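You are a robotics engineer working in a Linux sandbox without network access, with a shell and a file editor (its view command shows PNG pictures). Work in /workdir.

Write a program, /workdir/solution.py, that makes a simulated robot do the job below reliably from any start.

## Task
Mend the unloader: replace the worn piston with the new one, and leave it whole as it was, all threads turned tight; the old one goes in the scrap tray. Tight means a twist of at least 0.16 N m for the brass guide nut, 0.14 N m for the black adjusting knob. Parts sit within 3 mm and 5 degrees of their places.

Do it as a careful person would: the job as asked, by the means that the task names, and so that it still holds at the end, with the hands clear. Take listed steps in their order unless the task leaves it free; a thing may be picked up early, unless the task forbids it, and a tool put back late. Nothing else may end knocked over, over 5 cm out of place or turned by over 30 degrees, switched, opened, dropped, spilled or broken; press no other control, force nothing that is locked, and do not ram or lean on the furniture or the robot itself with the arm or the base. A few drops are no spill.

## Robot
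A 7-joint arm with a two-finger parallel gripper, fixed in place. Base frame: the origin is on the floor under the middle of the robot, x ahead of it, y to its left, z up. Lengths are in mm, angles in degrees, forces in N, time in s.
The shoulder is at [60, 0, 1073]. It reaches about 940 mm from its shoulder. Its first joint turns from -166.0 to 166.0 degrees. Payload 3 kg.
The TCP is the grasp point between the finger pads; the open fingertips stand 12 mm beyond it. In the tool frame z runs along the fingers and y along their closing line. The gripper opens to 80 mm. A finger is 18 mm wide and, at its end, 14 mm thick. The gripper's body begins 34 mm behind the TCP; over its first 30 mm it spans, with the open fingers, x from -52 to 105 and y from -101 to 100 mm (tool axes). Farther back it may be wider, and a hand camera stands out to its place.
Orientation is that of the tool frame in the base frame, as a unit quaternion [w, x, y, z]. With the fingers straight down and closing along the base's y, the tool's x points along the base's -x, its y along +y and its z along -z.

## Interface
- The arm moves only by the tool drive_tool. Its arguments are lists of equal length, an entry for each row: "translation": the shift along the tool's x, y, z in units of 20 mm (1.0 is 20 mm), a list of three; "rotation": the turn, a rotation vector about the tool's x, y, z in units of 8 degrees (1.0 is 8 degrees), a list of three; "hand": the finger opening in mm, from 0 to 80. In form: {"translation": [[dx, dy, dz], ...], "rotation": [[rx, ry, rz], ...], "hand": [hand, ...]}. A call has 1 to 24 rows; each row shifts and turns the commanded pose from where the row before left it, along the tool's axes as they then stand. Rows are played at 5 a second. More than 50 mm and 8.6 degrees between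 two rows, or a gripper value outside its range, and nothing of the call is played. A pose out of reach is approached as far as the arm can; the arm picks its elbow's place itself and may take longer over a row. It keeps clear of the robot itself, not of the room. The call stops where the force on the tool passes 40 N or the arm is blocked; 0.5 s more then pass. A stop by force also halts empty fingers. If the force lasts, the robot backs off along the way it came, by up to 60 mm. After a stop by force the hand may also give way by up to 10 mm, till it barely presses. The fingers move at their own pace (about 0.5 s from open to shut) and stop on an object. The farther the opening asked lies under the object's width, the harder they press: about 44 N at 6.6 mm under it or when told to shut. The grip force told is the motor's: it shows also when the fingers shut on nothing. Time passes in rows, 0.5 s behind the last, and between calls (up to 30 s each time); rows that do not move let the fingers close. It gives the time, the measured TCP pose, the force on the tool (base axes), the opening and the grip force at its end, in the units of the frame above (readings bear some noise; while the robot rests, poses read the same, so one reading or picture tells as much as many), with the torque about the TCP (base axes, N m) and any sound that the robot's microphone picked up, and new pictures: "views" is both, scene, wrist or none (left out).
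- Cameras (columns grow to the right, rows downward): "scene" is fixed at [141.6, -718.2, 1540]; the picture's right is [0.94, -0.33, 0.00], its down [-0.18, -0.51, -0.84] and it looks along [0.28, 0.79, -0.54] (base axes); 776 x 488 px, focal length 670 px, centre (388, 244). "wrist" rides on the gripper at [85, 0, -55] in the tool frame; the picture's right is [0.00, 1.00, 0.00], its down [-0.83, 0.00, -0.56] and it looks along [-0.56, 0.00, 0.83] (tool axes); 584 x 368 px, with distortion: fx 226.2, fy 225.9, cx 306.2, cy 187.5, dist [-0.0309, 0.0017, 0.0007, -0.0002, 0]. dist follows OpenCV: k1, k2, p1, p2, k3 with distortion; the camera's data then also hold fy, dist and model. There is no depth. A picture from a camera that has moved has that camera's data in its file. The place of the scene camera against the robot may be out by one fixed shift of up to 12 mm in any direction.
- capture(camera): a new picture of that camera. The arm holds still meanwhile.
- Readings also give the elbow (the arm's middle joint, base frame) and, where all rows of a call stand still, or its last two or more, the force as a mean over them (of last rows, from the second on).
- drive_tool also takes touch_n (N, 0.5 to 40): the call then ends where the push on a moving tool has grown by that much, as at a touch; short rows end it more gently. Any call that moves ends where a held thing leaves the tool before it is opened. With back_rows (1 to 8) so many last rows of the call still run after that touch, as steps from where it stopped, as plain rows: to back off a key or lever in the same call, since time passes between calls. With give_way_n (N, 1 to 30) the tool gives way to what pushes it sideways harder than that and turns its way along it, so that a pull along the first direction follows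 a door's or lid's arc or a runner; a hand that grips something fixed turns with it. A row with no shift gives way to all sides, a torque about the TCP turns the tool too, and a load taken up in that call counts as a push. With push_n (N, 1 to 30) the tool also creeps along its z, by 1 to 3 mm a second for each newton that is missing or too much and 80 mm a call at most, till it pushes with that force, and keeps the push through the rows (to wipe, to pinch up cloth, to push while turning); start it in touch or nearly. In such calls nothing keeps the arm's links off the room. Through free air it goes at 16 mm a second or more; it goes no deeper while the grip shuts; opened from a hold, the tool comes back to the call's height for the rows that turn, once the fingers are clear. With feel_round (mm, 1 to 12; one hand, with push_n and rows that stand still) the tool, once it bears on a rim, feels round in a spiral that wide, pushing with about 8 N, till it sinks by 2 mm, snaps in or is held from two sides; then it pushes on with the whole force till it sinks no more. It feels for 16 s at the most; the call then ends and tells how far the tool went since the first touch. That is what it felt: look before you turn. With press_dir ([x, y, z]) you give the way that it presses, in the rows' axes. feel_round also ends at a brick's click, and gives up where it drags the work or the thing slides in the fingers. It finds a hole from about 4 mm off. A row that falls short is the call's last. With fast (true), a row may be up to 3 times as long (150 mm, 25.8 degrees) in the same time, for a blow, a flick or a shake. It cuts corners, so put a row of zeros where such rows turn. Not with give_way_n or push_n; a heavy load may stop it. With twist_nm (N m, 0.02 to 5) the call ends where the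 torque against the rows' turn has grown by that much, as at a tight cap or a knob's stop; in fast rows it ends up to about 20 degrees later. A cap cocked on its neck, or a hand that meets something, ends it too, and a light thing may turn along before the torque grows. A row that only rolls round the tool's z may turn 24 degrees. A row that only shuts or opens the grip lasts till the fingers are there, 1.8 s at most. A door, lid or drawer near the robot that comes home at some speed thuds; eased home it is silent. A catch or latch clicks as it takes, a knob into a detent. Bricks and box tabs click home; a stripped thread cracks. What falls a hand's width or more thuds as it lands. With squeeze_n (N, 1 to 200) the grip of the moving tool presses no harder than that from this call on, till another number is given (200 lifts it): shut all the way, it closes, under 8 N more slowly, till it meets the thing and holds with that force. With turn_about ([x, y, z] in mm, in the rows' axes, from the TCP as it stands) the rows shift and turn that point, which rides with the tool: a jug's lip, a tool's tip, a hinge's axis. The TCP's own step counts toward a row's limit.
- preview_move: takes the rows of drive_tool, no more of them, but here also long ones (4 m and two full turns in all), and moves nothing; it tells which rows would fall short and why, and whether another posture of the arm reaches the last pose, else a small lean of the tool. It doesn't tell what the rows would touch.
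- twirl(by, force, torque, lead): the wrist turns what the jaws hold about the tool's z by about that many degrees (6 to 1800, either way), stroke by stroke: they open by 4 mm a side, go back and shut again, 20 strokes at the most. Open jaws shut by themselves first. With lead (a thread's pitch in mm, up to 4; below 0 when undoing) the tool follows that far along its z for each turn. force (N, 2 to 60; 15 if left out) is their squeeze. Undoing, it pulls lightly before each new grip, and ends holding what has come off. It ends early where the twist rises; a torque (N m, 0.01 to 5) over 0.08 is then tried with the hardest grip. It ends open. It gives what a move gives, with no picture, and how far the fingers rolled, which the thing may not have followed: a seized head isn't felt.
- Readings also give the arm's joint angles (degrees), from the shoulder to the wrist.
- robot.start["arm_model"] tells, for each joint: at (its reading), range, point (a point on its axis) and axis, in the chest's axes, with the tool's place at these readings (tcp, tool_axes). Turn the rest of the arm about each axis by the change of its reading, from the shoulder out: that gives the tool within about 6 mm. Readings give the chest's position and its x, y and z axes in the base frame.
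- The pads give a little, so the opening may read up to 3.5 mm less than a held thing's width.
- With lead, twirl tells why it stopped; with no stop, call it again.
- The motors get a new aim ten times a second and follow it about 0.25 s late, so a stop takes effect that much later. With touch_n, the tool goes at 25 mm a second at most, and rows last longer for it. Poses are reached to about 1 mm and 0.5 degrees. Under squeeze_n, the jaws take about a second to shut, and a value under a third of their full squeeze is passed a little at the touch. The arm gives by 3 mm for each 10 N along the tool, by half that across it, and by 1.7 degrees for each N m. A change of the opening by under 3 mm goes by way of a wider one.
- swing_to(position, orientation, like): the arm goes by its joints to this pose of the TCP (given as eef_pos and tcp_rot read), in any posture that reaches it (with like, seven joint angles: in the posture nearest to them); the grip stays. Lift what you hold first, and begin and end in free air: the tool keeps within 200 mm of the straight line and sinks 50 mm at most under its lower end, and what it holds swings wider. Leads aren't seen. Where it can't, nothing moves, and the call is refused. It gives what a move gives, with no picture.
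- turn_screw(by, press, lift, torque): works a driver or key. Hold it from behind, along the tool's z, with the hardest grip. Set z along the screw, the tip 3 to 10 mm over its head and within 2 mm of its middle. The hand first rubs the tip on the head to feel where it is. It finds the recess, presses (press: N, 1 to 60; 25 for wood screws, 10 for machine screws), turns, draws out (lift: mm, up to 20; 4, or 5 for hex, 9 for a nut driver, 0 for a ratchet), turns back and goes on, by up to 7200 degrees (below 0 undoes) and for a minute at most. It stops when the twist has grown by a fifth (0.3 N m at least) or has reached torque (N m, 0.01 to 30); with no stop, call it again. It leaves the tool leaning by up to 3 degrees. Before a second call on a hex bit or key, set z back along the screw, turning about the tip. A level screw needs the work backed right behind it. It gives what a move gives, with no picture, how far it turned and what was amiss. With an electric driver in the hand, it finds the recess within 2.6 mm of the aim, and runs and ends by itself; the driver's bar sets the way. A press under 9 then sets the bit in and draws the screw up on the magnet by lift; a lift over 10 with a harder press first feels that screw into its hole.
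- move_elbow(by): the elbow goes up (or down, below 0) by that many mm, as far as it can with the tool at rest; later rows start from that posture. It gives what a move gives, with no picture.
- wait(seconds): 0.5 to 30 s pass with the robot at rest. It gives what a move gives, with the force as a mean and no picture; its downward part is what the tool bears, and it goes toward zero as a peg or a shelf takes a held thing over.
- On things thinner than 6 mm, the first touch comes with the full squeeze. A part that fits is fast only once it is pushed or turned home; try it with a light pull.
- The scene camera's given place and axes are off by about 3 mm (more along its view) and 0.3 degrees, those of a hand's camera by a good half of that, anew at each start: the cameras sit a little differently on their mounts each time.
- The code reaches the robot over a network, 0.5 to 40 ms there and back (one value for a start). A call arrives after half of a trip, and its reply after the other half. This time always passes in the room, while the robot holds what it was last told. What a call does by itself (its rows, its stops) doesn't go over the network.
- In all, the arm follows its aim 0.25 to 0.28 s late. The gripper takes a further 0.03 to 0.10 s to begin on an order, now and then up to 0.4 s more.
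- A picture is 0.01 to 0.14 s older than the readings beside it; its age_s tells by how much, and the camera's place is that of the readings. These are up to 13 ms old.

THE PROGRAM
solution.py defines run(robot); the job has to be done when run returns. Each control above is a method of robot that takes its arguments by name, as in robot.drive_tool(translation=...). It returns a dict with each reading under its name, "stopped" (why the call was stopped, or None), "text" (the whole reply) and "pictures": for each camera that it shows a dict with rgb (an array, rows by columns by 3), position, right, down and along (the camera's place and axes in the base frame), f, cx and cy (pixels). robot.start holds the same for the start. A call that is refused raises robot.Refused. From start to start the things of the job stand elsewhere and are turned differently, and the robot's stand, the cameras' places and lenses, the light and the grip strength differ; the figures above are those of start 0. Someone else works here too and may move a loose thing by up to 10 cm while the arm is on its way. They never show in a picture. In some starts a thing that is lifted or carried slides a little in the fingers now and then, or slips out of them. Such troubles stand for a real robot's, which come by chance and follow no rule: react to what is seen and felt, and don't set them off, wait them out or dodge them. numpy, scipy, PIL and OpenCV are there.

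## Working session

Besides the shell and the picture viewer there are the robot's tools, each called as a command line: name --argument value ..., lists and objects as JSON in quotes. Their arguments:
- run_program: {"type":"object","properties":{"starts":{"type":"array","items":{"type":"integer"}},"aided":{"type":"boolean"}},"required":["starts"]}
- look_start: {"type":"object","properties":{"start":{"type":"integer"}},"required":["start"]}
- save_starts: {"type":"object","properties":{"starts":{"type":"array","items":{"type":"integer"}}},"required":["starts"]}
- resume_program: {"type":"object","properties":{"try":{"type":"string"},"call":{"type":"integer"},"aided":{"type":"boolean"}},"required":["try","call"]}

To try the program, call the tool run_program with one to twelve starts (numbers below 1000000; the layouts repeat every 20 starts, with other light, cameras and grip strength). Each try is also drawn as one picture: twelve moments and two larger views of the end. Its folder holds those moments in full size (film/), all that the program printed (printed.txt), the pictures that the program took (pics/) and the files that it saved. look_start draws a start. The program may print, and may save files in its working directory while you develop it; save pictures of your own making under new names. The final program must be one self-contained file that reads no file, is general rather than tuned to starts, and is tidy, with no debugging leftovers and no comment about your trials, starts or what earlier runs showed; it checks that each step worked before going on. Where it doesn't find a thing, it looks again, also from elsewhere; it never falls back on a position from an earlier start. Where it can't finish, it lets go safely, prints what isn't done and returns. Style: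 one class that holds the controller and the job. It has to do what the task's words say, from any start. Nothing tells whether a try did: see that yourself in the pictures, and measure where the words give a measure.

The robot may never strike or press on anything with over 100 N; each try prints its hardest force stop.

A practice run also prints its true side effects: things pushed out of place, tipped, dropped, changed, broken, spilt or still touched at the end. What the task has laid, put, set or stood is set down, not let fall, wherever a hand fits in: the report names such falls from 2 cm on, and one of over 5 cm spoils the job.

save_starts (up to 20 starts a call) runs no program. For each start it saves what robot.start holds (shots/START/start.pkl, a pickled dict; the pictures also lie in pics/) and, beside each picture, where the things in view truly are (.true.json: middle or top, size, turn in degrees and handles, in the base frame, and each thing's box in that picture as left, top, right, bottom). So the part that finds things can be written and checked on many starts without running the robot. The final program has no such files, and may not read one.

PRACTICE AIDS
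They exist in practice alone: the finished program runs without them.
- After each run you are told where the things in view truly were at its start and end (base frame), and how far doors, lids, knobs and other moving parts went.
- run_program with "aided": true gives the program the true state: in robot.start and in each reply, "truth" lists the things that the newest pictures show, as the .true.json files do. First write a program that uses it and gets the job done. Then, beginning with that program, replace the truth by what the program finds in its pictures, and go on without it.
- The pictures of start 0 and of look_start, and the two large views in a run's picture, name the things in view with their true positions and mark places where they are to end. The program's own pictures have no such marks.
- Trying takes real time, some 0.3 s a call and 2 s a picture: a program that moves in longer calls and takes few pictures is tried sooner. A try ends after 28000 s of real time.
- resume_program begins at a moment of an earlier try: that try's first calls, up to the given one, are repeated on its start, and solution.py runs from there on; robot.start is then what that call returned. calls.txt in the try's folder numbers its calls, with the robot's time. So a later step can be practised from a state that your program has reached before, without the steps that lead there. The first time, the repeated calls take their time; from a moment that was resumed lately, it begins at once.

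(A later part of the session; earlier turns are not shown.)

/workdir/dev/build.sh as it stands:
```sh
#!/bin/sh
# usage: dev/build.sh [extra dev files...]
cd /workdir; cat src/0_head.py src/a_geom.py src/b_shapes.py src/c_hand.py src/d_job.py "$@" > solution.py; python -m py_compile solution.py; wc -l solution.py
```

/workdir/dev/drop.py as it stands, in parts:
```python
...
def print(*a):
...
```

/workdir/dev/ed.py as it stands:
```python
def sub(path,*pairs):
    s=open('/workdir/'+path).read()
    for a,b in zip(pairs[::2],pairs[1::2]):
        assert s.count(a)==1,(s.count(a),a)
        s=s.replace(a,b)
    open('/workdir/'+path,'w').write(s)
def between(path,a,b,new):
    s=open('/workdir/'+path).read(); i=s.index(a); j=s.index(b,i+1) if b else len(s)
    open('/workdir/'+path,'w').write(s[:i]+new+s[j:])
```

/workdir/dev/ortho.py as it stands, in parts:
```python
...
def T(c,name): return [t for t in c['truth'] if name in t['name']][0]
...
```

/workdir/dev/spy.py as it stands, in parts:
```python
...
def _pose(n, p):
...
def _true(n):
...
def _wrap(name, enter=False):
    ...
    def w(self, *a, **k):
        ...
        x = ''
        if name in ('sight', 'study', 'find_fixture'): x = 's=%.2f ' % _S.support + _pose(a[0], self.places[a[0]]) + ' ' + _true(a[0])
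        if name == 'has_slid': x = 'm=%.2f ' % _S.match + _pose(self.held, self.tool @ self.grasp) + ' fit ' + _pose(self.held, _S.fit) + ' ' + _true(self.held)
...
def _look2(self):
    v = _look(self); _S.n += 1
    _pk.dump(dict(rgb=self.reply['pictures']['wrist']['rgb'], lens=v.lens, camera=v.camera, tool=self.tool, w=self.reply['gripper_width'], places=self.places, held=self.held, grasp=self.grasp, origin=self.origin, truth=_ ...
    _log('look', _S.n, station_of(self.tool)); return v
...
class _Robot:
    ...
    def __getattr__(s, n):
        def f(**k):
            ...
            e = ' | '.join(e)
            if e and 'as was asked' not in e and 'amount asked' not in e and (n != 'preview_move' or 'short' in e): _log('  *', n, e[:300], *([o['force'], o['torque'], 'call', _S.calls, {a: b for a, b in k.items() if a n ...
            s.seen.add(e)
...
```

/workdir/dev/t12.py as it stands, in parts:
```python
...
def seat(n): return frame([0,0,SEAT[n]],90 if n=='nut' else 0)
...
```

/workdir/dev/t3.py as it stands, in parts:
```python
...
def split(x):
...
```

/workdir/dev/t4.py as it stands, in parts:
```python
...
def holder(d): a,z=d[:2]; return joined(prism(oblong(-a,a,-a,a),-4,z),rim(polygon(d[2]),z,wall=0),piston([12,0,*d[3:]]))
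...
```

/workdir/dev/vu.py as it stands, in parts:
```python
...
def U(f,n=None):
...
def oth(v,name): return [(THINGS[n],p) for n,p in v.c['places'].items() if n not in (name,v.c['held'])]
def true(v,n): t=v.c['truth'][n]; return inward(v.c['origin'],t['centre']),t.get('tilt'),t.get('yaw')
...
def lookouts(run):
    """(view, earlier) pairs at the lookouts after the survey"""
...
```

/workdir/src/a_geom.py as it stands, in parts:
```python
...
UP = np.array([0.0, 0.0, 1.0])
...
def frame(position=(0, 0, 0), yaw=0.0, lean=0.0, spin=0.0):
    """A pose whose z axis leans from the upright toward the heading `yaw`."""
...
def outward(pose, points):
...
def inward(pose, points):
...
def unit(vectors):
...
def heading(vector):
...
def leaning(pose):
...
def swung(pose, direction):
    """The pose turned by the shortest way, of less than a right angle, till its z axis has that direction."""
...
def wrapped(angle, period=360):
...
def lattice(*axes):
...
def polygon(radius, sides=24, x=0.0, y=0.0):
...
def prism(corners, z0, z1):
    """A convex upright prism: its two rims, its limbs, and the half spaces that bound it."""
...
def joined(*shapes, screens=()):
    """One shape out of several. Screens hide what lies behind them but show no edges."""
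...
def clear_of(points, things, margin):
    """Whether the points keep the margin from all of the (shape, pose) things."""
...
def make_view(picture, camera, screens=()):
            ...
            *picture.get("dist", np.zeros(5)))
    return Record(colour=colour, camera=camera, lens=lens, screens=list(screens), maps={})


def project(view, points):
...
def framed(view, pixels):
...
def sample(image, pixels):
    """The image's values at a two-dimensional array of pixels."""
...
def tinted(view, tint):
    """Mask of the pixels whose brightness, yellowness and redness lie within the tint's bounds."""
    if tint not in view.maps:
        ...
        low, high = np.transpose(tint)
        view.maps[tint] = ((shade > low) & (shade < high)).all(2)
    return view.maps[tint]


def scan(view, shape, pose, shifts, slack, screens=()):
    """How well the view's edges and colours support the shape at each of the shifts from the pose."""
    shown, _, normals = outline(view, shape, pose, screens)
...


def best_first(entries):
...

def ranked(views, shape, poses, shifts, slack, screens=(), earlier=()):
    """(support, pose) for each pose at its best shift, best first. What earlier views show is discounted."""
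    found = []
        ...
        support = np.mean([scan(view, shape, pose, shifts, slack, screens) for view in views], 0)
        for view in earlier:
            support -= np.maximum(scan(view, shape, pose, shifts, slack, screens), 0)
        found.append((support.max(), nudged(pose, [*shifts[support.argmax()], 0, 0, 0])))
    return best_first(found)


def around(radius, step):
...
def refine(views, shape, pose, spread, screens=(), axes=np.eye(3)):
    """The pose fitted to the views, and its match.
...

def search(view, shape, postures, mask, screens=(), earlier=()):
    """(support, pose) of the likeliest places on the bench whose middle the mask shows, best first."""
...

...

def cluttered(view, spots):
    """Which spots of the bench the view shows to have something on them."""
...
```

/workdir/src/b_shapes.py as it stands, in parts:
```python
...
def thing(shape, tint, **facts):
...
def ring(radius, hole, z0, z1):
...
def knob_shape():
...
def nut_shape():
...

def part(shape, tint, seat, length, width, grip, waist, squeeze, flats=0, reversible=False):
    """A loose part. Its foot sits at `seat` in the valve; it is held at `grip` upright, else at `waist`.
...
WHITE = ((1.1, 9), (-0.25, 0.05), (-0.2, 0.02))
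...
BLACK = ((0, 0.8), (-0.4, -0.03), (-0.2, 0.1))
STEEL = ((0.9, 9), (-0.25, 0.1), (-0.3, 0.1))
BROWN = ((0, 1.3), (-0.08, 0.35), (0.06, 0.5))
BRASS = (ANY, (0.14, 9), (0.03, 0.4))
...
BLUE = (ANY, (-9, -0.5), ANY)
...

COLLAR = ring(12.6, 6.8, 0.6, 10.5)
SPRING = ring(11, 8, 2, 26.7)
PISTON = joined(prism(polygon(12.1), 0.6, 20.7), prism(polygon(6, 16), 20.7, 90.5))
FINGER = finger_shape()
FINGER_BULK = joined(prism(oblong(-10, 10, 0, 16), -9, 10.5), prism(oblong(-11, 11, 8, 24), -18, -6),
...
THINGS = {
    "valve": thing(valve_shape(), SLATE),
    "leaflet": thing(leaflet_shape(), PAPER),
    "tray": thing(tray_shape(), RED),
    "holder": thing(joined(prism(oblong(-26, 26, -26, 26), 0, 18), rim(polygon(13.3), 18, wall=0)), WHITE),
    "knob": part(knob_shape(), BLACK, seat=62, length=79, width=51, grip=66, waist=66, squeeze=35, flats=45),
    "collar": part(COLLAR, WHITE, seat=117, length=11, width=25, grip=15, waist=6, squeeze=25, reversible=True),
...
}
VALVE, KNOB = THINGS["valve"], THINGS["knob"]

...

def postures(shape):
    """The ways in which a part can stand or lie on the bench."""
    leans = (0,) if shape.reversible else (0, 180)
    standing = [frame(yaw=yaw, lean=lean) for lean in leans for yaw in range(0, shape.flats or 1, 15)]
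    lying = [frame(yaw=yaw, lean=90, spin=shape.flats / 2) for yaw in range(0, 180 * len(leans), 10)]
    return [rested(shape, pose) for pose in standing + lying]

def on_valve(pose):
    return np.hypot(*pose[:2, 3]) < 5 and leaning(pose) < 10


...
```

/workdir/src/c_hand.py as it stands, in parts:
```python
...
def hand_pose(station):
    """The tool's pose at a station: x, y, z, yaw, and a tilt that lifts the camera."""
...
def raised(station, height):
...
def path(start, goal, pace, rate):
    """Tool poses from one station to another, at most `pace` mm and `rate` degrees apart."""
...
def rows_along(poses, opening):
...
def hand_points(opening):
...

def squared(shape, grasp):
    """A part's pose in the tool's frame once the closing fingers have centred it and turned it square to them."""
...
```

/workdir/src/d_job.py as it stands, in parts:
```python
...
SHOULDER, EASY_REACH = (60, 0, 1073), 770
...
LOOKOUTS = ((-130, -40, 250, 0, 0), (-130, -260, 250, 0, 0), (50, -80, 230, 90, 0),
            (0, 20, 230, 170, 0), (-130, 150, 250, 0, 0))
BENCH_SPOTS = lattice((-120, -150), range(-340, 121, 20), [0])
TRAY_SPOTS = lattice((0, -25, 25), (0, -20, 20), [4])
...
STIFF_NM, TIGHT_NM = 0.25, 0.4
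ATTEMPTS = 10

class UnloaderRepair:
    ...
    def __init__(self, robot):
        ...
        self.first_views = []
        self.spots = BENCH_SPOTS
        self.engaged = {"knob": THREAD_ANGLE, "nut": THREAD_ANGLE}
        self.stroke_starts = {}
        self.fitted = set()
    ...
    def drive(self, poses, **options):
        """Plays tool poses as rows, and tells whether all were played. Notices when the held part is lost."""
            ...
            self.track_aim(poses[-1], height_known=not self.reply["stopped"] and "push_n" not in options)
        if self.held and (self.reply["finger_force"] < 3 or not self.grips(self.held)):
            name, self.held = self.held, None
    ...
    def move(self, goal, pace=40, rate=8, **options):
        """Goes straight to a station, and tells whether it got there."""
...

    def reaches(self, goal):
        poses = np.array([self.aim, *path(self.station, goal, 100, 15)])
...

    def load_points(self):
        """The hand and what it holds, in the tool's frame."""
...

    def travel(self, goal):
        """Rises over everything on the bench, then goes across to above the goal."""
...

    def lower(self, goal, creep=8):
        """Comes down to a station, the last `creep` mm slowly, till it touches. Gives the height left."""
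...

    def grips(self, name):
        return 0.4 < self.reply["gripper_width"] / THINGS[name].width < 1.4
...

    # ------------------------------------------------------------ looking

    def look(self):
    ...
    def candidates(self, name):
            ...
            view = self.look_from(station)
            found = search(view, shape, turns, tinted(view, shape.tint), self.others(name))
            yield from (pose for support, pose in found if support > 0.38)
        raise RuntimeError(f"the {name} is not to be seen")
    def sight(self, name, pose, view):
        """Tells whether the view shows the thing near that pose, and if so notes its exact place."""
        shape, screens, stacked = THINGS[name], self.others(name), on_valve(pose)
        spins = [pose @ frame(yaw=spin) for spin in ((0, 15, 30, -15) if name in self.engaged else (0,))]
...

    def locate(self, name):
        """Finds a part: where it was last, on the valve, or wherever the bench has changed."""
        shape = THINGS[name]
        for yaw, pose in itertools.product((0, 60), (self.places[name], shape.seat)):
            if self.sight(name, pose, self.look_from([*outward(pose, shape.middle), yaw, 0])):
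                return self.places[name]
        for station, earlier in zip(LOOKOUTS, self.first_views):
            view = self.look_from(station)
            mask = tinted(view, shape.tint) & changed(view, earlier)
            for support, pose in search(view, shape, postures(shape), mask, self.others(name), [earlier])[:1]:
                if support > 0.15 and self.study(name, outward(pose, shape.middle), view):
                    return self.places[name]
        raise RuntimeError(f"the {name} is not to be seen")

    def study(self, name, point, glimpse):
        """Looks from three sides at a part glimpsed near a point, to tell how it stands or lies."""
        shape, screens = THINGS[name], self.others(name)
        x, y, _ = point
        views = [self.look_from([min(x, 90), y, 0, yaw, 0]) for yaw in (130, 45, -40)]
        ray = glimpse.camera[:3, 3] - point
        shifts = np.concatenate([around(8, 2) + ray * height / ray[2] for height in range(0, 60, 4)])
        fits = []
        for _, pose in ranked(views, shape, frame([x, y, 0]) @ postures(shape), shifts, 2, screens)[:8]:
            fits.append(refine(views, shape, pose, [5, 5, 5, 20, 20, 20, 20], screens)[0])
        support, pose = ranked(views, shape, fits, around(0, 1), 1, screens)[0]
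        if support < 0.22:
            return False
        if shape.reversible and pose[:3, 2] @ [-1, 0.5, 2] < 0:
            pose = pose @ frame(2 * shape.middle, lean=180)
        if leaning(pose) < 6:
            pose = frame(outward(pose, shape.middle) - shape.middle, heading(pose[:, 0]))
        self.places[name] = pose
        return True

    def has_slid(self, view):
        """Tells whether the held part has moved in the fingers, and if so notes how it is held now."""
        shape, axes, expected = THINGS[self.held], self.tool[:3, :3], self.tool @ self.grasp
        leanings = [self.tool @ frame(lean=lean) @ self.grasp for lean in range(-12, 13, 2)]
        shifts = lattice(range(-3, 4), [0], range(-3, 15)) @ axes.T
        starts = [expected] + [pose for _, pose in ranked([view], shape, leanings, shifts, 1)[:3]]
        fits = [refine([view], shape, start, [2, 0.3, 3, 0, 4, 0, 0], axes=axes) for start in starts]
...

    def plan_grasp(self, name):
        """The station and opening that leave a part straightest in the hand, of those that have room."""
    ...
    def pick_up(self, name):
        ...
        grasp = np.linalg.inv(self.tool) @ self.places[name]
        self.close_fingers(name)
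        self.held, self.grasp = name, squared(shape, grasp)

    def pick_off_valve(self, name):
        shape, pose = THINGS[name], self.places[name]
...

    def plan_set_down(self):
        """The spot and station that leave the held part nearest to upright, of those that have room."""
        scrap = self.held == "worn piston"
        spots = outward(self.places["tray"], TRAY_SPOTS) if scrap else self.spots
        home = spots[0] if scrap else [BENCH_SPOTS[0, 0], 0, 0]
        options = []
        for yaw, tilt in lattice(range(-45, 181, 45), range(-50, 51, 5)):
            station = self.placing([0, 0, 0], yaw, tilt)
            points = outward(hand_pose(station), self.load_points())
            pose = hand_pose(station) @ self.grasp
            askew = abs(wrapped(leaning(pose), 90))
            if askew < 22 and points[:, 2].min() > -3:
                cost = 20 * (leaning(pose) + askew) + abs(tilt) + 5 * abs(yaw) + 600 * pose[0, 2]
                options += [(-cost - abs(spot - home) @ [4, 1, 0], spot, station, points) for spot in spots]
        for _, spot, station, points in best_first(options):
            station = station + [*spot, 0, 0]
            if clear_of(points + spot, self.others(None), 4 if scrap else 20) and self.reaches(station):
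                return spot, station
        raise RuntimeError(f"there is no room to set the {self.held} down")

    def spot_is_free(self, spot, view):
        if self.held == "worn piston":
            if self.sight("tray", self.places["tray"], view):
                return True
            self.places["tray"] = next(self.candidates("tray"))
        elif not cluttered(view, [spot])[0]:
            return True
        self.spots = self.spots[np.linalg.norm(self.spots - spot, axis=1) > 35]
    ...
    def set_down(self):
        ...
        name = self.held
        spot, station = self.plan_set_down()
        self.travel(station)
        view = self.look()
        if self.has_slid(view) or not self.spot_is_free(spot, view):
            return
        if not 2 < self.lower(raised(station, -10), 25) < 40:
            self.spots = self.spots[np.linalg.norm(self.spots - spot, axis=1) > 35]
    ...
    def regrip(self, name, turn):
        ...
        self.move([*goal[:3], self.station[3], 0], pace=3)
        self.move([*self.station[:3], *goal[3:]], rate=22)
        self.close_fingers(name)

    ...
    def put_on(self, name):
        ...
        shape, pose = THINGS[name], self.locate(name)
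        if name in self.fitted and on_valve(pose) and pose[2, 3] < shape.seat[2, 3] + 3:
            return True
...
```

View /workdir/pics/v.png

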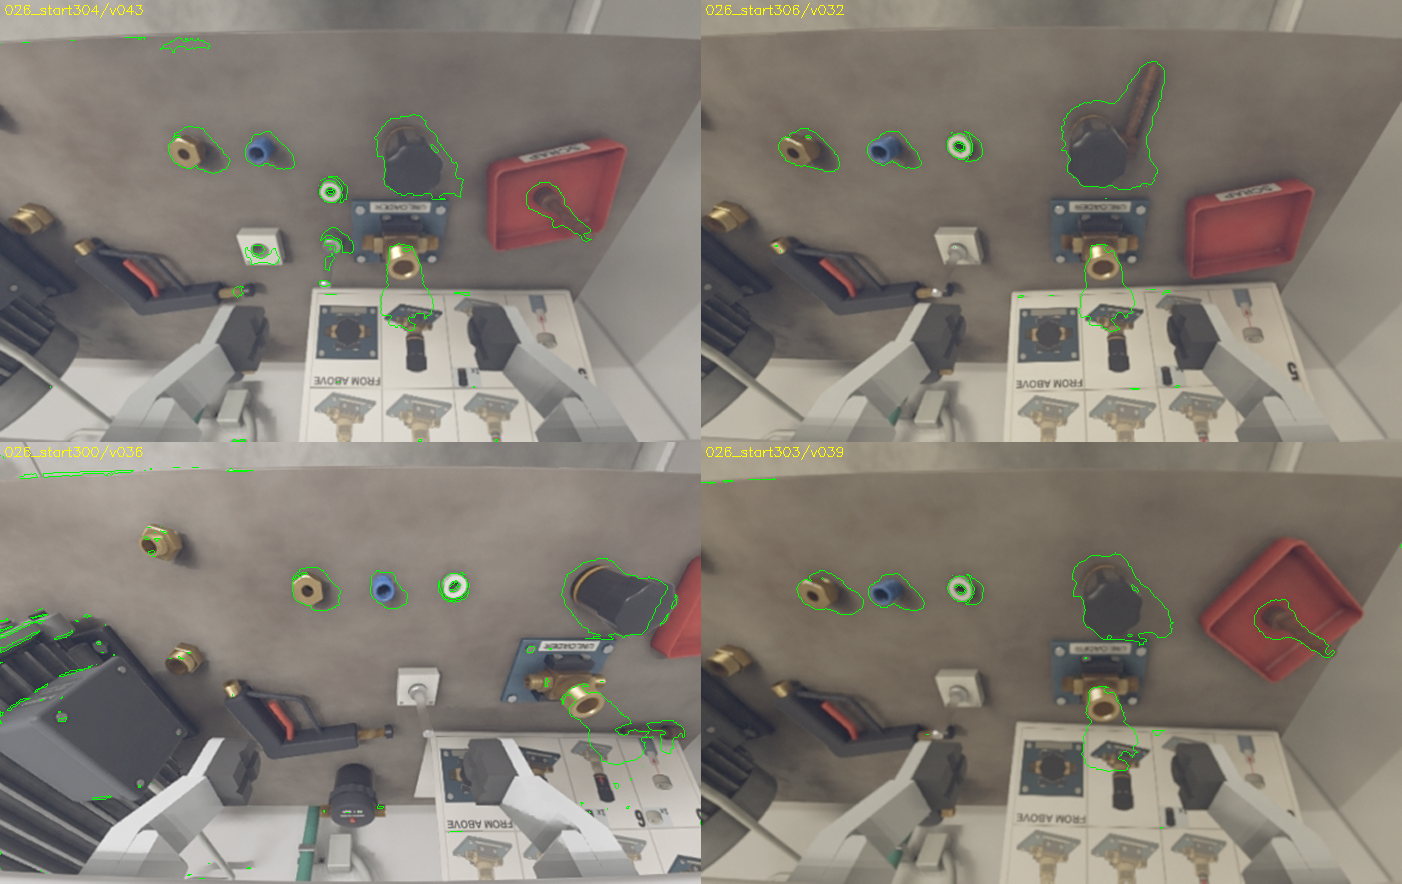

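```bash
cd /workdir/dev; cp -r ../src src_026; python - <<'E'
from ed import *
sub('src/a_geom.py',
'screens=list(screens), maps={})','screens=list(screens), heeded=True, maps={})',
'''"""Mask of the pixels whose brightness''','''"""Mask of the heeded pixels whose brightness''',
'(shade < high)).all(2)','(shade < high)).all(2) & view.heeded',
'''slack, screens=(), earlier=()):
    """(support, pose) for each pose at its best shift, best first. What earlier views show is discounted."""''','''slack, screens=()):
    """(support, pose) for each pose at its best shift, best first."""''',
'''        for view in earlier:
            support -= np.maximum(scan(view, shape, pose, shifts, slack, screens), 0)
''','')
between('src/a_geom.py','def search(','def cluttered','''def search(view, shape, postures, screens):
    """(support, pose) of the shape's likeliest places on the whole bench, best first."""
    mask = cv2.blur(tinted(view, shape.tint).astype(np.float32), (15, 15))
    shifts, found = around(30, 3), []
    for tile in lattice(range(-240, 241, 60), range(-480, 361, 60), [0]):
        here = []
        for pose in frame(tile) @ np.array(postures):
            pixels = project(view, outward(pose, 10 * UP) + shifts)
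            marked = framed(view, pixels) & (sample(mask, pixels[None])[0] > 0.1)
            if marked.any():
                here += ranked([view], shape, [pose], shifts[marked], 1, screens)
        found += [entry for entry in best_first(here) if clear_of(outward(entry[1], [shape.middle]), screens, -5)][:2]
    fitted = [refine([view], shape, pose, [8, 8, 0, 4, 4, 10, 0], screens)[0] for _, pose in best_first(found)[:8]]
    return ranked([view], shape, fitted, around(0, 1), 1, screens)


def changes(view, earlier):
    """The view, heeding only what differs from an earlier one from about the same place."""
    now, then, near = cv2.blur(view.colour, (3, 3)), cv2.blur(earlier.colour, (3, 3)), np.ones((5, 5))
    excess = np.maximum(now - cv2.dilate(then, near), cv2.erode(then, near) - now)
    return Record(**{**vars(view), "heeded": excess.max(2) > 0.08, "maps": {}})


''')
E
cat >> vu.py <<'E'
import re
def episodes(pat,word):
    """(run, name, look numbers) for each log line with the word"""
    for f in sorted(glob.glob(f'/workdir/runs/{pat}/log.txt')):
        name=None; L=[]; seen=set(); run=f.split('/')[3]
        for l in open(f):
            m=re.search(r'> (?:take_off|put_on) (.*) call',l); name=m[1] if m else name
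            m=re.search(r' look (\d+)',l); L+= [int(m[1])] if m else []
            if name and f' {word} ' in l:
                c=pickle.load(open(f'/workdir/runs/{run}/v{L[-1]:03d}.pkl','rb'))
                if name not in c['truth']: continue
                key=(name,tuple(np.round(c['tool'][:2,3]/25+.13)),tuple(np.round(np.array(c['truth'][name]['centre'])/5)))
                if key not in seen: seen.add(key); yield run,name,L[-4:]
E
cat > t17.py <<'E'
from vu import *
from multiprocessing import Pool
def one(a):
    run,name,L=a; v=U(run,L[-1]); e,i=[(e,i) for f,e,i in lookouts(run) if f.endswith('v%03d.pkl'%L[-1])][0]
    t=time.process_time(); sh=THINGS[name]; r=search(changes(v,U(e)),sh,postures(sh),oth(v,name)); T=true(v,name)
    good=[(s,p) for s,p in r if np.linalg.norm((outward(p,sh.middle)-T[0])[:2])<30]; bad=[(s,p) for s,p in r if np.linalg.norm((outward(p,sh.middle)-T[0])[:2])>=30]
    f=lambda x:'%.2f %s l%d'%(x[0][0],outward(x[0][1],sh.middle)[:2].round(),leaning(x[0][1])) if x else '-'
    return f"{run[4:]} {L[-1]} lo{i} {name} T{T[0].round()} {T[1]} | good {f(good)} | bad {f(bad)} | {time.process_time()-t:.0f}s"
with Pool(2) as P: print('\n'.join(P.map(one,list(episodes(sys.argv[1],'search')),1)))
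E
OMP_NUM_THREADS=1 python t17.py '026*'
```

```text
start300 32 lo0 worn piston T[119. 208.  10.] 95 | good 0.28 [116. 208.] l89 | bad 0.34 [-18.  -3.] l178 | 2s
start300 36 lo1 worn piston T[119. 208.  10.] 95 | good 0.33 [115. 205.] l92 | bad 0.27 [-17. -20.] l178 | 3s
start301 25 lo0 spring T[-47. -89.  14.] 0 | good 0.43 [-46. -90.] l0 | bad - | 1s
start301 42 lo0 new piston T[ 110. -157.   10.] 95 | good - | bad 0.29 [112.  32.] l89 | 9s
start301 46 lo1 new piston T[ 110. -157.   10.] 95 | good 0.31 [ 109. -155.] l89 | bad 0.19 [108. 129.] l90 | 3s
start302 25 lo0 spring T[  37. -112.   11.] 90 | good 0.36 [  36. -111.] l90 | bad - | 1s
start303 20 lo0 knob T[-121.    0.   39.] 0 | good 0.33 [-121.    0.] l1 | bad 0.17 [-89.  17.] l87 | 2s
start303 39 lo0 worn piston T[-88. 203.  50.] 0 | good 0.38 [-86. 208.] l0 | bad 0.42 [-71. 238.] l90 | 2s
start303 43 lo1 worn piston T[-88. 203.  50.] 0 | good - | bad 0.26 [-17. -21.] l178 | 2s
start303 47 lo2 worn piston T[-88. 203.  50.] 0 | good 0.30 [-91. 210.] l0 | bad 0.39 [-132.  319.] l89 | 2s
start303 51 lo3 worn piston T[-88. 203.  50.] 0 | good 0.32 [-92. 207.] l0 | bad 0.32 [-114.  233.] l89 | 2s
start303 55 lo4 worn piston T[-88. 203.  50.] 0 | good 0.37 [-87. 204.] l0 | bad 0.25 [-56. 215.] l90 | 2s
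start303 68 lo0 new piston T[  21. -156.   24.] 90 | good 0.36 [  34. -161.] l89 | bad 0.20 [118. -13.] l1 | 3s
start304 23 lo0 collar T[-66. -87.   5.] 0 | good 0.52 [-66. -87.] l0 | bad 0.23 [105.  41.] l89 | 1s
start304 43 lo0 new piston T[ 11. -90.  46.] 0 | good 0.22 [ 11. -90.] l0 | bad 0.29 [112.  27.] l90 | 3s
start304 47 lo1 new piston T[ 11. -90.  46.] 0 | good 0.31 [ 11. -89.] l0 | bad 0.30 [119. 135.] l89 | 4s
start305 19 lo0 knob T[-118.    0.   39.] 0 | good 0.34 [-117.   -1.] l1 | bad 0.16 [-88.  17.] l87 | 3s
start305 34 lo0 nut T[ -53. -145.   11.] 0 | good 0.35 [ -53. -145.] l0 | bad 0.02 [51. 32.] l89 | 2s
start305 48 lo0 new piston T[ 76. -71.  10.] 95 | good 0.29 [ 75. -71.] l91 | bad 0.29 [149. 331.] l89 | 7s
start305 71 lo0 nut T[ -26. -171.   11.] 0 | good 0.35 [ -25. -171.] l0 | bad 0.07 [ 18. 238.] l89 | 2s
start305 81 lo0 nut T[ -57. -137.   11.] 180 | good 0.36 [ -57. -137.] l178 | bad 0.18 [ 125. -259.] l90 | 2s
start306 32 lo0 worn piston T[-156.   30.   10.] 95 | good 0.23 [-157.   30.] l90 | bad 0.32 [-18.  -3.] l179 | 2s
start306 36 lo1 worn piston T[-156.   30.   10.] 95 | good - | bad 0.22 [-18. -21.] l178 | 2s
start306 40 lo2 worn piston T[-156.   30.   10.] 95 | good - | bad 0.16 [-30. 120.] l89 | 2s
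start306 44 lo3 worn piston T[-156.   30.   10.] 95 | good 0.22 [-153.   29.] l92 | bad 0.28 [-178.   -7.] l89 | 2s
start306 48 lo4 worn piston T[-156.   30.   10.] 95 | good 0.22 [-157.   31.] l90 | bad 0.21 [-20.  12.] l179 | 2s
start306 56 lo0 worn piston T[-156.   30.   10.] 95 | good 0.24 [-156.   29.] l89 | bad 0.34 [-18.  -3.] l178 | 2s
start307 22 lo0 collar T[-100. -131.    5.] 0 | good 0.51 [-100. -131.] l0 | bad 0.25 [135.  68.] l89 | 1s
start307 43 lo0 new piston T[ 23. -91.  13.] 89 | good 0.26 [ 25. -91.] l89 | bad 0.26 [109.   8.] l89 | 3s
```

```bash
cd /workdir/dev; python - <<'E'
from ed import *
between('src/a_geom.py','def search(','def changes','''def search(views, shape, postures, screens):
    """(support, pose) of the shape's likeliest places on the whole bench, best first."""
    shifts, likely = around(30, 3), []
    for view in views:
        mask, found = cv2.blur(tinted(view, shape.tint).astype(np.float32), (15, 15)), []
        for tile in lattice(range(-240, 241, 60), range(-480, 361, 60), [0]):
            here = []
            for pose in frame(tile) @ np.array(postures):
                pixels = project(view, outward(pose, 10 * UP) + shifts)
                marked = framed(view, pixels) & (sample(mask, pixels[None])[0] > 0.1)
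                if marked.any():
                    here += ranked([view], shape, [pose], shifts[marked], 1, screens)
            found += best_first(fit for fit in here if clear_of(outward(fit[1], [shape.middle]), screens, -5))[:2]
        likely += best_first(found)[:6]
    fitted = [refine(views, shape, pose, [8, 8, 0, 2, 2, 10, 0], screens)[0] for _, pose in likely]
    return ranked(views, shape, fitted, around(0, 1), 1, screens)


''')
sub('src/b_shapes.py',
'''def on_valve(pose):
    return np.hypot(*pose[:2, 3]) < 5 and leaning(pose) < 10
''','''def on_valve(shape, pose):
    return np.hypot(*pose[:2, 3]) < 5 and leaning(pose) < 10 and pose[2, 3] < shape.seat[2, 3] + 10
''',
'''def postures(shape):
    """The ways in which a part can stand or lie on the bench."""''','''def postures(shape, slopes=(90,)):
    """The ways in which a part can stand on the bench, or lie with its axis at one of the slopes."""''',
'''    lying = [frame(yaw=yaw, lean=90, spin=shape.flats / 2) for yaw in range(0, 180 * len(leans), 10)]''',
'''    lying = [frame(yaw=yaw, lean=slope, spin=shape.flats / 2)
             for yaw in range(0, 180 * len(leans), 10) for slope in slopes]''')
between('src/b_shapes.py','def part(','ANY = ','''def part(shape, tint, seat, length, grip, squeeze, waists, ends=(), flats=0, reversible=False):
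    """A loose part. In the valve its foot is at the height `seat`, and it is held `grip` above its foot.

    Once fallen, it is taken across one of its `waists` or between two `ends`, each given as (height, width).
    A threaded part has a flat every `flats` degrees, and one faces the fingers at the yaw `flat_yaw`.
    """
    shape = Record(**{**vars(shape), "corners": np.r_[shape.corners, [0 * UP, length * UP]]})
    return thing(shape, tint, seat=frame(seat * UP), grip=grip, squeeze=squeeze, width=waists[0][1], waists=waists,
                 ends=ends, flats=flats, flat_yaw=flats / 2 - 90, reversible=reversible)


def piston(tint):
    shape = joined(prism(polygon(12.1), 0.6, 20.7), prism(polygon(6, 16), 20.7, 90.5))
    return part(shape, tint, seat=40, length=92, grip=74, squeeze=40,
                waists=[(64, 12), (82, 12), (36, 12), (11, 24)], ends=[(11, 21)])


''')
between('src/b_shapes.py','COLLAR = ring','FINGER = ','')
between('src/b_shapes.py','    "knob": part','VALVE, KNOB','''    "knob": part(knob_shape(), BLACK, seat=62, length=79, grip=66, squeeze=35, waists=[(66, 51), (30, 47)], flats=45),
    "collar": part(ring(12.6, 6.8, 0.6, 10.5), WHITE, seat=117, length=11, grip=15, squeeze=25,
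                   waists=[(6, 25)], ends=[(5.5, 11)], reversible=True),
    "spring": part(ring(11, 8, 2, 26.7), BLUE, seat=89, length=28, grip=17, squeeze=25,
                   waists=[(18, 22)], ends=[(14, 28)], reversible=True),
    "nut": part(nut_shape(), BRASS, seat=66, length=23, grip=29, squeeze=35,
                waists=[(18, 30)], ends=[(11.5, 23)], flats=60),
    "worn piston": piston(BROWN),
    "new piston": piston(STEEL),
}
''')
between('src/c_hand.py','def squared',None,'''def squared(grasp, height):
    """A part's pose in the tool's frame once the fingers, closing at that height on it, have centred it
    and turned it square to them."""
    axis = grasp[:3, 2]
    by_its_ends = abs(axis[1]) > 0.7
    pose = swung(grasp @ frame(height * UP), axis * ([0, 1, 0] if by_its_ends else [1, 0, 1]))
    pose[1, 3] = 0
    return pose @ frame(-height * UP)
''')
E
grep -h "sight new piston P\[ *\(19\|20\|21\)" ../runs/02[0356]*/log.txt | grep -o "s=[0-9.]*" | sort | uniq -c | tr '\n' ' '; echo; grep -h "sight new piston P\[ *0. *0. *40" ../runs/02[0356]*/log.txt | grep -o "s=[-0-9.]*" | sort | uniq -c | tr '\n' ' '
```

```text
      1 s=0.16       2 s=0.18       3 s=0.19       3 s=0.20       2 s=0.28       6 s=0.29       7 s=0.30       9 s=0.31      15 s=0.32      15 s=0.33      10 s=0.34      11 s=0.35      18 s=0.36      20 s=0.37      13 s=0.38       6 s=0.39       6 s=0.40       1 s=0.42       1 s=0.52       1 s=0.53 
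      4 s=-0.00       2 s=0.00       2 s=0.01       1 s=0.05       1 s=0.09       1 s=0.12       2 s=0.16       1 s=0.19       2 s=0.21       5 s=0.23       1 s=0.24       1 s=0.25       6 s=0.26       3 s=0.27       1 s=0.28       2 s=0.29       2 s=0.30       1 s=0.31       2 s=0.32       1 s=0.36       1 s=0.39 
```

```bash
cd /workdir/dev; python - <<'E'
from ed import *
J='src/d_job.py'
sub('src/b_shapes.py',
'''    Once fallen, it is taken across one of its `waists` or between two `ends`, each given as (height, width).
''','''    Once fallen, it is taken across one of its `waists` or between two `ends`, each given as its height
    on the part, its width, and how far the grasp point stays short of the part's axis.
''',
'waists=[(64, 12), (82, 12), (36, 12), (11, 24)], ends=[(11, 21)]','waists=[(64, 12, 0), (82, 12, 0), (36, 12, 0), (11, 24, 9)], ends=[(11, 21, 18)]',
'''grip=66, squeeze=35, waists=[(66, 51), (30, 47)], flats=45)''','''grip=66, squeeze=35,
                 waists=[(66, 51, 0), (30, 47, 0)], ends=[], flats=45)''',
'waists=[(6, 25)], ends=[(5.5, 11)]','waists=[(6, 25, 0)], ends=[(5.5, 11, 9)]',
'waists=[(18, 22)], ends=[(14, 28)]','waists=[(18, 22, 0)], ends=[(14, 28, 10)]',
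'waists=[(18, 30)], ends=[(11.5, 23)]','waists=[(17, 30, 0)], ends=[(11.5, 23, 7)]',
'waists, ends=(), flats','waists, ends, flats')
between(J,'    def reaches(','    def load_points','')
between(J,'    def travel(','    def lower(','''    def route(self, goal):
        """The stations that lead to above a goal: up over everything on the bench, and upright across."""
        ends = np.array([self.station, goal], float)
        skyline = max([94] + [outward(pose, shape.corners)[:, 2].max() for shape, pose in self.others("leaflet")])
        tilts = np.linspace(min(*ends[:, 4], 0), max(*ends[:, 4], 0), 7)
        hang = max(-outward(hand_pose([0, 0, 0, 0, tilt]), self.load_points())[:, 2].min() for tilt in tilts)
        ends[:, 2] = np.maximum(ends[:, 2], skyline + hang + (28 if self.held else 12))
        return [ends[0], *[end * [1, 1, 1, 1, 0] for end in ends if abs(end[4]) > SLIGHT_TILT], ends[1]]

    def reaches(self, goal):
        stations = [self.station, *self.route(goal), goal]
        poses = np.concatenate([path(*leg, 200, 40)[1:] for leg in zip(stations, stations[1:])])
        return "short" not in self.robot.preview_move(**rows_along(np.r_[[self.aim], poses], self.opening))["text"]

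    def travel(self, goal):
        """Goes to above a station. Far from the valve, where the heights are not known, it feels its way."""
        top, *onward = self.route(goal)
        gently = dict(pace=5, touch_n=10)
        remote = max(np.hypot(*top[:2]), np.hypot(*goal[:2])) > 370
        rising = gently if self.held or remote else dict(pace=25)
        crossing = gently if remote else dict(pace=15 if self.held else 40)
        if top[2] > self.station[2] + 2 and not self.move(top, **rising):
            raise RuntimeError("the hand is caught on its way up")
        if not all(self.move(station, **crossing) for station in onward):
            raise RuntimeError("the hand's way is blocked")

''')
between(J,'    def grips(','    # ------------------------------------------------------------ looking','''    def close_fingers(self, name, width):
        self.opening = 0
        self.drive([self.aim] * 2, squeeze_n=THINGS[name].squeeze)
        if abs(self.reply["gripper_width"] - width) > 6:
            self.places.pop(name)
            raise RuntimeError(f"the fingers missed the {name}")

''')
between(J,'    def locate(','    def has_slid','''    def locate(self, name):
        """Finds a part: where it was last, on the valve, or else wherever it has gone."""
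        shape = THINGS[name]
        for yaw, pose in itertools.product((0, 60), (self.places.pop(name, shape.seat), shape.seat)):
            if self.sight(name, pose, self.look_from([*outward(pose, shape.middle), yaw, 0])):
                return self.places[name]
        support, pose = 0, None
        for point in self.glimpses(name):
            support, pose = best_first([(support, pose), self.study(name, point)])[0]
            if support > 0.3:
                break
        if support < 0.17:
            raise RuntimeError(f"the {name} is not to be seen")
        if shape.reversible and pose[:3, 2] @ [1, 0.5, 2] < 0:
            pose = pose @ frame(2 * shape.middle, lean=180)
        if leaning(pose) < 6:
            pose = frame(outward(pose, shape.middle) - shape.middle, heading(pose[:, 0]))
        self.places[name] = pose
        return pose

    def glimpses(self, name):
        """Where a lost part may be: at the two likeliest changes of the bench, on the valve or in the holder."""
        shape, points = THINGS[name], []
        views = [changes(self.look_from(station), earlier) for station, earlier in zip(LOOKOUTS, self.first_views)]
        for _, pose in search(views, shape, postures(shape), self.others(name)):
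            point = outward(pose, shape.middle)[:2]
            if all(np.linalg.norm(point - other) > 30 for other in points):
                points.append(point)
        return points[:2] + [self.places[fixture][:2, 3] for fixture in ("valve", "holder")]

    def study(self, name, point):
        """(support, pose) for how a part stands, lies or leans near a point, as seen from three sides."""
        shape, screens, (x, y) = THINGS[name], self.others(name), point
        views = [self.look_from([min(x, 90), y, 0, yaw, 0]) for yaw in (130, 45, -40)]
        poses = frame([x, y, 0]) @ postures(shape, (30, 60, 90, 120))
        shifts = lattice(range(-20, 21, 4), range(-20, 21, 4), range(0, 140 if np.hypot(x, y) < 30 else 25, 6))
        fits = [refine(views, shape, pose, [5, 5, 5, 20, 20, 20, 20], screens)[0]
                for _, pose in ranked(views, shape, poses, shifts, 2, screens)[:12]]
        return ranked(views, shape, fits, around(0, 1), 1, screens)[0]

''')
between(J,'    def plan_grasp(','    def pick_off_valve','''    def has_room(self, station, points, things, margin):
        """Whether the hand, filling these points, can work at a station where it has not failed before.

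        A steep tilt has to keep the wrist over the open bench, and must not fold it toward the robot.
        """
        fold = hand_pose(station)[:2, 2] @ unit(station[:2] - inward(self.origin, SHOULDER)[:2])
        if abs(station[4]) > SLIGHT_TILT and (fold > 0.15 or points[:, 0].max() > 150 or points[:, 1].min() < -440):
            return False
        untried = all(np.linalg.norm(station - other) > 25 for other in self.failed_stations)
        return untried and clear_of(points, things, margin) and self.reaches(station)

    def grasps(self, name):
        """(merit, station, height, width, room) for the ways to take a part. It is best held straight."""
        shape, pose = THINGS[name], self.places[name]
        axis = pose[:3, 2]
        waists = [(shape.grip, shape.width, 0)] if leaning(pose) < 6 else shape.waists
        if abs(axis[2]) < 0.98:
            first, step = heading(axis), 15
        else:
            first, step = (heading(pose[:, 0]) + shape.flat_yaw, shape.flats) if shape.flats else (0, 15)
        for turn, tilt, room in lattice(range(0, 360, step), (-30, -15, 0, 15, 30, 40, 50), (20, 8)):
            yaw = wrapped(first + turn - 70) + 70
            hand = hand_pose([0, 0, 0, yaw, tilt])
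            slant, skew = np.degrees(np.arccos(np.clip([-hand[:3, 2] @ axis, hand[:3, 1] @ axis], -1, 1)))
            cost = min(slant, 65 + slant / 4) + 0.2 * abs(tilt) + 2 * abs(wrapped(skew, 90)) + 0.05 * abs(yaw) - room
            if -50 < yaw < 185 and abs(wrapped(skew, 90)) < 32:
                holds = enumerate(waists) if 45 < skew < 135 else enumerate(shape.ends, len(waists))
                for rank, (height, width, short) in holds:
                    point = outward(pose, height * UP) - short * hand[:3, 2]
                    yield -cost - 20 * rank, np.array([*point, yaw, tilt]), height, width, room

    def plan_grasp(self, name):
        floor = max(outward(self.places[name], THINGS[name].corners)[:, 2].min(), 0)
        itself = [(THINGS[name], self.places[name])]
        for _, station, height, width, room in best_first(self.grasps(name)):
            points = outward(hand_pose(station), hand_points(width + room))
            lift = max(floor + 1.5 - points[:, 2].min(), 0)
            station, points = raised(station, lift), points + lift * UP
            if clear_of(points, itself, -2) and self.has_room(station, points, self.others(name), 1.5):
                return station, height, width, room
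        self.places.pop(name)
        raise RuntimeError(f"the hand has no room at the {name}")

    def pick_up(self, name):
        shape = THINGS[name]
        if on_valve(shape, self.places[name]):
            return self.pick_off_valve(name)
        station, height, width, room = self.plan_grasp(name)
        self.failed_stations.append(station.copy())
        self.travel(station)
        self.open_fingers(width + room)
        top = outward(self.places[name], shape.corners)[:, 2].max()
        for gap, creep in ((top + 26 - station[2], 0), (0, 8)):
            if self.lower(raised(station, gap), creep) > 3:
                raise RuntimeError(f"something is in the way of the {name}")
            before = self.places[name]
            if not self.sight(name, before, self.look()):
                raise RuntimeError(f"the {name} is no longer where it was")
            station[:2] += (outward(self.places[name], height * UP) - outward(before, height * UP))[:2]
        if self.reply["force"][2] > 2 or np.linalg.norm(station - self.station) > 1.5:
            self.move([*station[:2], self.station[2] + 0.5, *station[3:]], pace=2, touch_n=4)
        grasp = np.linalg.inv(self.tool) @ self.places[name]
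        self.close_fingers(name, width)
        self.held, self.grasp = name, squared(grasp, height)
        self.failed_stations.pop()

''')
between(J,'    def plan_set_down(','    def spot_is_free','''    def plan_set_down(self):
        """The spot and station that leave the held part nearest to upright, of those that have room.

        A part that has to lie is laid so that the tilted hand can take it from its top end afterward.
        """
        shape, scrap = THINGS[self.held], self.held == "worn piston"
        spots = outward(self.places["tray"], TRAY_SPOTS) if scrap else self.spots
        home = spots[0] if scrap else [BENCH_SPOTS[0, 0], 0, 0]
        options = []
        for yaw, tilt in lattice(range(-45, 181, 45), range(-50, 66, 5)):
            station = self.placing([0, 0, 0], yaw, tilt)
            points = outward(hand_pose(station), self.load_points())
            pose = hand_pose(station) @ self.grasp
            askew = abs(wrapped(leaning(pose), 90))
            cost = 20 * leaning(pose) + 40 * askew + abs(tilt) + 5 * abs(yaw)
            if askew < 22 and points[:, 2].min() > -3:
                if leaning(pose) > 45 and not scrap:
                    cost -= 1000 * (pose[0, 2] - 1)
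                    points = np.r_[points, outward(hand_pose([0, 0, 16, 0, 50]), hand_points(shape.width + 20))]
                options += [(-cost - abs(spot - home) @ [4, 1, 0], spot, station, points) for spot in spots]
        for _, spot, station, points in best_first(options):
            station = station + [*spot, 0, 0]
            if self.has_room(station, points + spot, self.others(None), 4 if scrap else 20):
                return spot, station
        raise RuntimeError(f"there is no room to set the {self.held} down")

''')
sub(J,'''(self.reply["finger_force"] < 3 or not self.grips(self.held))''','''(self.reply["finger_force"] < 3 or self.reply["gripper_width"] < 5)''',
'''found = search(view, shape, turns, tinted(view, shape.tint), self.others(name))
            yield from (pose for support, pose in found if support > 0.38)''','''yield from (pose for support, pose in search([view], shape, turns, self.others(name)) if support > 0.38)''',
'self.others(name), on_valve(pose)','self.others(name), on_valve(THINGS[name], pose)',
'''            self.close_fingers(name)
            self.held, self.grasp = name, np''','''            self.close_fingers(name, shape.width)
            self.held, self.grasp = name, np''',
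'''rate=22)
        self.close_fingers(name)''','''rate=22)
        self.close_fingers(name, THINGS[name].width)''',
'and on_valve(pose) and','and on_valve(shape, pose) and',
'ATTEMPTS = 10','SLIGHT_TILT = 20\nATTEMPTS = 16',
'''        self.spots = BENCH_SPOTS
''','''        self.spots = BENCH_SPOTS
        self.failed_stations = []
''',
'''        spot, station = self.plan_set_down()
        self.travel(station)
        view = self.look()
''','''        spot, station = self.plan_set_down()
        self.failed_stations.append(station)
        self.travel(station)
        self.failed_stations.pop()
        view = self.look()
''')
sub('dev/spy.py',"""if name in ('sight', 'study', 'find_fixture'): x = 's=%.2f ' % _S.support + _pose(a[0], self.places[a[0]]) + ' ' + _true(a[0])""",
"""if name == 'sight': x = 's=%.2f ' % _S.support + (_pose(a[0], self.places[a[0]]) if r else '') + ' ' + _true(a[0])
        if name == 'study': x = 's=%.2f ' % r[0] + _pose(a[0], r[1]) + ' ' + _true(a[0])""",
"""if e and 'as was asked' not in e and 'amount asked' not in e and""","""if e and ('heard' in e or 'left' in e or 'as was asked' not in e and 'amount asked' not in e) and""")
E
cd ..; dev/build.sh dev/spy.py dev/drop.py
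```

```text
1252 solution.py
```

run_program --starts '[308,309,310,311,312,313]' --aided true

```text
start 308: the program ran to its end; ended at 2127 s after 820 calls; force stops 2, the hardest at 49 N; side effects: none; picture: runs/027_start308/film.png
truly, at the start (base frame, mm): new piston middle [510.0, 60.0, 772.0], turned -90.0 degrees; black adjusting knob middle [490.0, 250.0, 823.0], turned -90.0 degrees; scrap top [449.0, 442.0, 726.0], turned -108.0 degrees; scrap tray middle [449.0, 442.0, 737.0], turned -108.0 degrees; unloader leaflet middle [687.0, 356.0, 855.0], turned -88.0 degrees
truly, at the end (base frame, mm): new piston middle [510.0, 76.0, 775.0], turned -106.0 degrees; blue spring middle [369.0, 21.0, 736.0], turned 83.0 degrees; white thrust collar middle [370.0, 90.0, 727.0], turned -90.0 degrees; brass guide nut middle [428.0, 89.0, 733.0], turned -167.0 degrees; black adjusting knob middle [370.0, 251.0, 761.0], turned 112.0 degrees; worn piston middle [449.0, 444.0, 772.0], turned -90.0 degrees; scrap top [449.0, 442.0, 726.0], turned -108.0 degrees; scrap tray middle [449.0, 442.0, 737.0], turned -108.0 degrees; unloader leaflet middle [690.0, 358.0, 855.0], turned -88.0 degrees
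Not done: fit the new piston; fit the nu

start 309: the program ran to its end; ended at 537 s after 260 calls; force stops 0; side effects: none; picture: runs/027_start309/film.png
truly, at the start (base frame, mm): new piston middle [660.0, 60.0, 772.0], turned -90.0 degrees; black adjusting knob middle [640.0, 250.0, 823.0], turned -90.0 degrees; scrap top [588.0, 418.0, 726.0], turned -86.0 degrees
truly, at the end (base frame, mm): new piston middle [700.0, 141.0, 732.0], turned -140.0 degrees; blue spring middle [520.0, -29.0, 736.0], turned -90.0 degrees; white thrust collar middle [520.0, 90.0, 727.0], turned -90.0 degrees; brass guide nut middle [520.0, 29.0, 733.0], turned 75.0 degrees; black adjusting knob middle [520.0, 250.0, 761.0], turned 113.0 degrees; worn piston middle [588.0, 420.0, 772.0], turned -90.0 degrees; scrap top [588.0, 418.0, 726.0], turned -86.0 degrees; scrap tray middle [588.0, 418.0, 737.0], turned -86.0 degrees; unloader leaflet middle [863.0, 309.0, 855.0], turned -93.0 degrees
Not done: fit the new piston; fit the nu

start 310: the program ran to its end; ended at 611 s after 290 calls; force stops 0; side effects: none; picture: runs/027_start310/film.png
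truly, at the start (base frame, mm): new piston middle [660.0, 60.0, 772.0], turned -90.0 degrees; black adjusting knob middle [640.0, 250.0, 823.0], turned -90.0 degrees; scrap top [624.0, 421.0, 726.0], turned -69.0 degrees
truly, at the end (base frame, mm): new piston middle [516.0, 354.0, 768.0], turned 120.0 degrees; blue spring middle [520.0, 10.0, 736.0], turned -90.0 degrees; white thrust collar middle [520.0, 88.0, 727.0], turned -90.0 degrees; brass guide nut middle [521.0, -70.0, 733.0], turned 121.0 degrees; black adjusting knob middle [520.0, 250.0, 761.0], turned 113.0 degrees; worn piston middle [625.0, 424.0, 772.0], turned -90.0 degrees; scrap top [624.0, 421.0, 726.0], turned -69.0 degrees; scrap tray middle [624.0, 421.0, 737.0], turned -69.0 degrees; unloader leaflet middle [837.0, 351.0, 855.0], turned -89.0 degrees
Not done: fit the new piston; fit the nu

start 311: the program ran to its end; ended at 1185 s after 615 calls; force stops 1, the hardest at 42 N; side effects: uv guide was dropped, not set down; uv wheel was dropped, not set down; uv piston was dropped, not set down; picture: runs/027_start311/film.png
truly, at the start (base frame, mm): new piston middle [610.0, 110.0, 772.0], turned -90.0 degrees; black adjusting knob middle [590.0, 300.0, 823.0], turned -90.0 degrees; scrap top [494.0, 495.0, 726.0], turned -116.0 degrees; brass hose nipple middle [420.0, -162.0, 739.0], turned -50.0 degrees
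truly, at the end (base frame, mm): black adjusting knob middle [590.0, 300.0, 823.0], turned -89.0 degrees; worn piston middle [498.0, 493.0, 772.0], turned -90.0 degrees; scrap top [494.0, 495.0, 726.0], turned -116.0 degrees; scrap tray middle [494.0, 495.0, 737.0], turned -116.0 degrees; unloader leaflet middle [796.0, 369.0, 855.0], turned -84.0 degrees
The unloader is mended.

start 312: the program ran to its end; ended at 1291 s after 581 calls; force stops 0; side effects: uv worn was dropped, not set down; picture: runs/027_start312/film.png
truly, at the start (base frame, mm): new piston middle [660.0, 10.0, 772.0], turned -90.0 degrees; black adjusting knob middle [640.0, 200.0, 823.0], turned -90.0 degrees; scrap top [570.0, 364.0, 726.0], turned -100.0 degrees
truly, at the end (base frame, mm): new piston middle [660.0, 10.0, 772.0], turned -90.0 degrees; blue spring middle [518.0, -78.0, 736.0], turned -93.0 degrees; white thrust collar middle [520.0, 1.0, 727.0], turned -98.0 degrees; brass guide nut middle [521.0, 80.0, 733.0], turned 165.0 degrees; black adjusting knob middle [432.0, 224.0, 761.0], turned -78.0 degrees; worn piston middle [467.0, 208.0, 732.0], turned 169.0 degrees; scrap top [570.0, 364.0, 726.0], turned -100.0 degrees; scrap tray middle [570.0, 364.0, 737.0], turned -100.0 degrees; unloader leaflet middle [867.0, 224.0, 855.0], turned -92.0 degrees
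Not done: take off the worn piston; fit

start 313: the program ran to its end; ended at 1863 s after 661 calls; force stops 0; side effects: uv wheel on the floor; picture: runs/027_start313/film.png
truly, at the start (base frame, mm): new piston middle [710.0, 110.0, 772.0], turned -90.0 degrees; black adjusting knob middle [690.0, 300.0, 823.0], turned -90.0 degrees; scrap top [651.0, 504.0, 726.0], turned -87.0 degrees
truly, at the end (base frame, mm): new piston middle [710.0, 110.0, 772.0], turned -90.0 degrees; blue spring middle [690.0, 300.0, 825.0], turned -90.0 degrees; white thrust collar middle [690.0, 300.0, 845.0], turned -90.0 degrees; brass guide nut middle [690.0, 300.0, 800.0], turned -90.0 degrees; worn piston middle [690.0, 300.0, 808.0], turned -90.0 degrees; scrap top [651.0, 504.0, 726.0], turned -87.0 degrees; unloader leaflet middle [901.0, 318.0, 855.0], turned -85.0 degrees; scrap tray middle [651.0, 504.0, 737.0], turned -87.0 degrees
Not done: take off the knob; take off th
```

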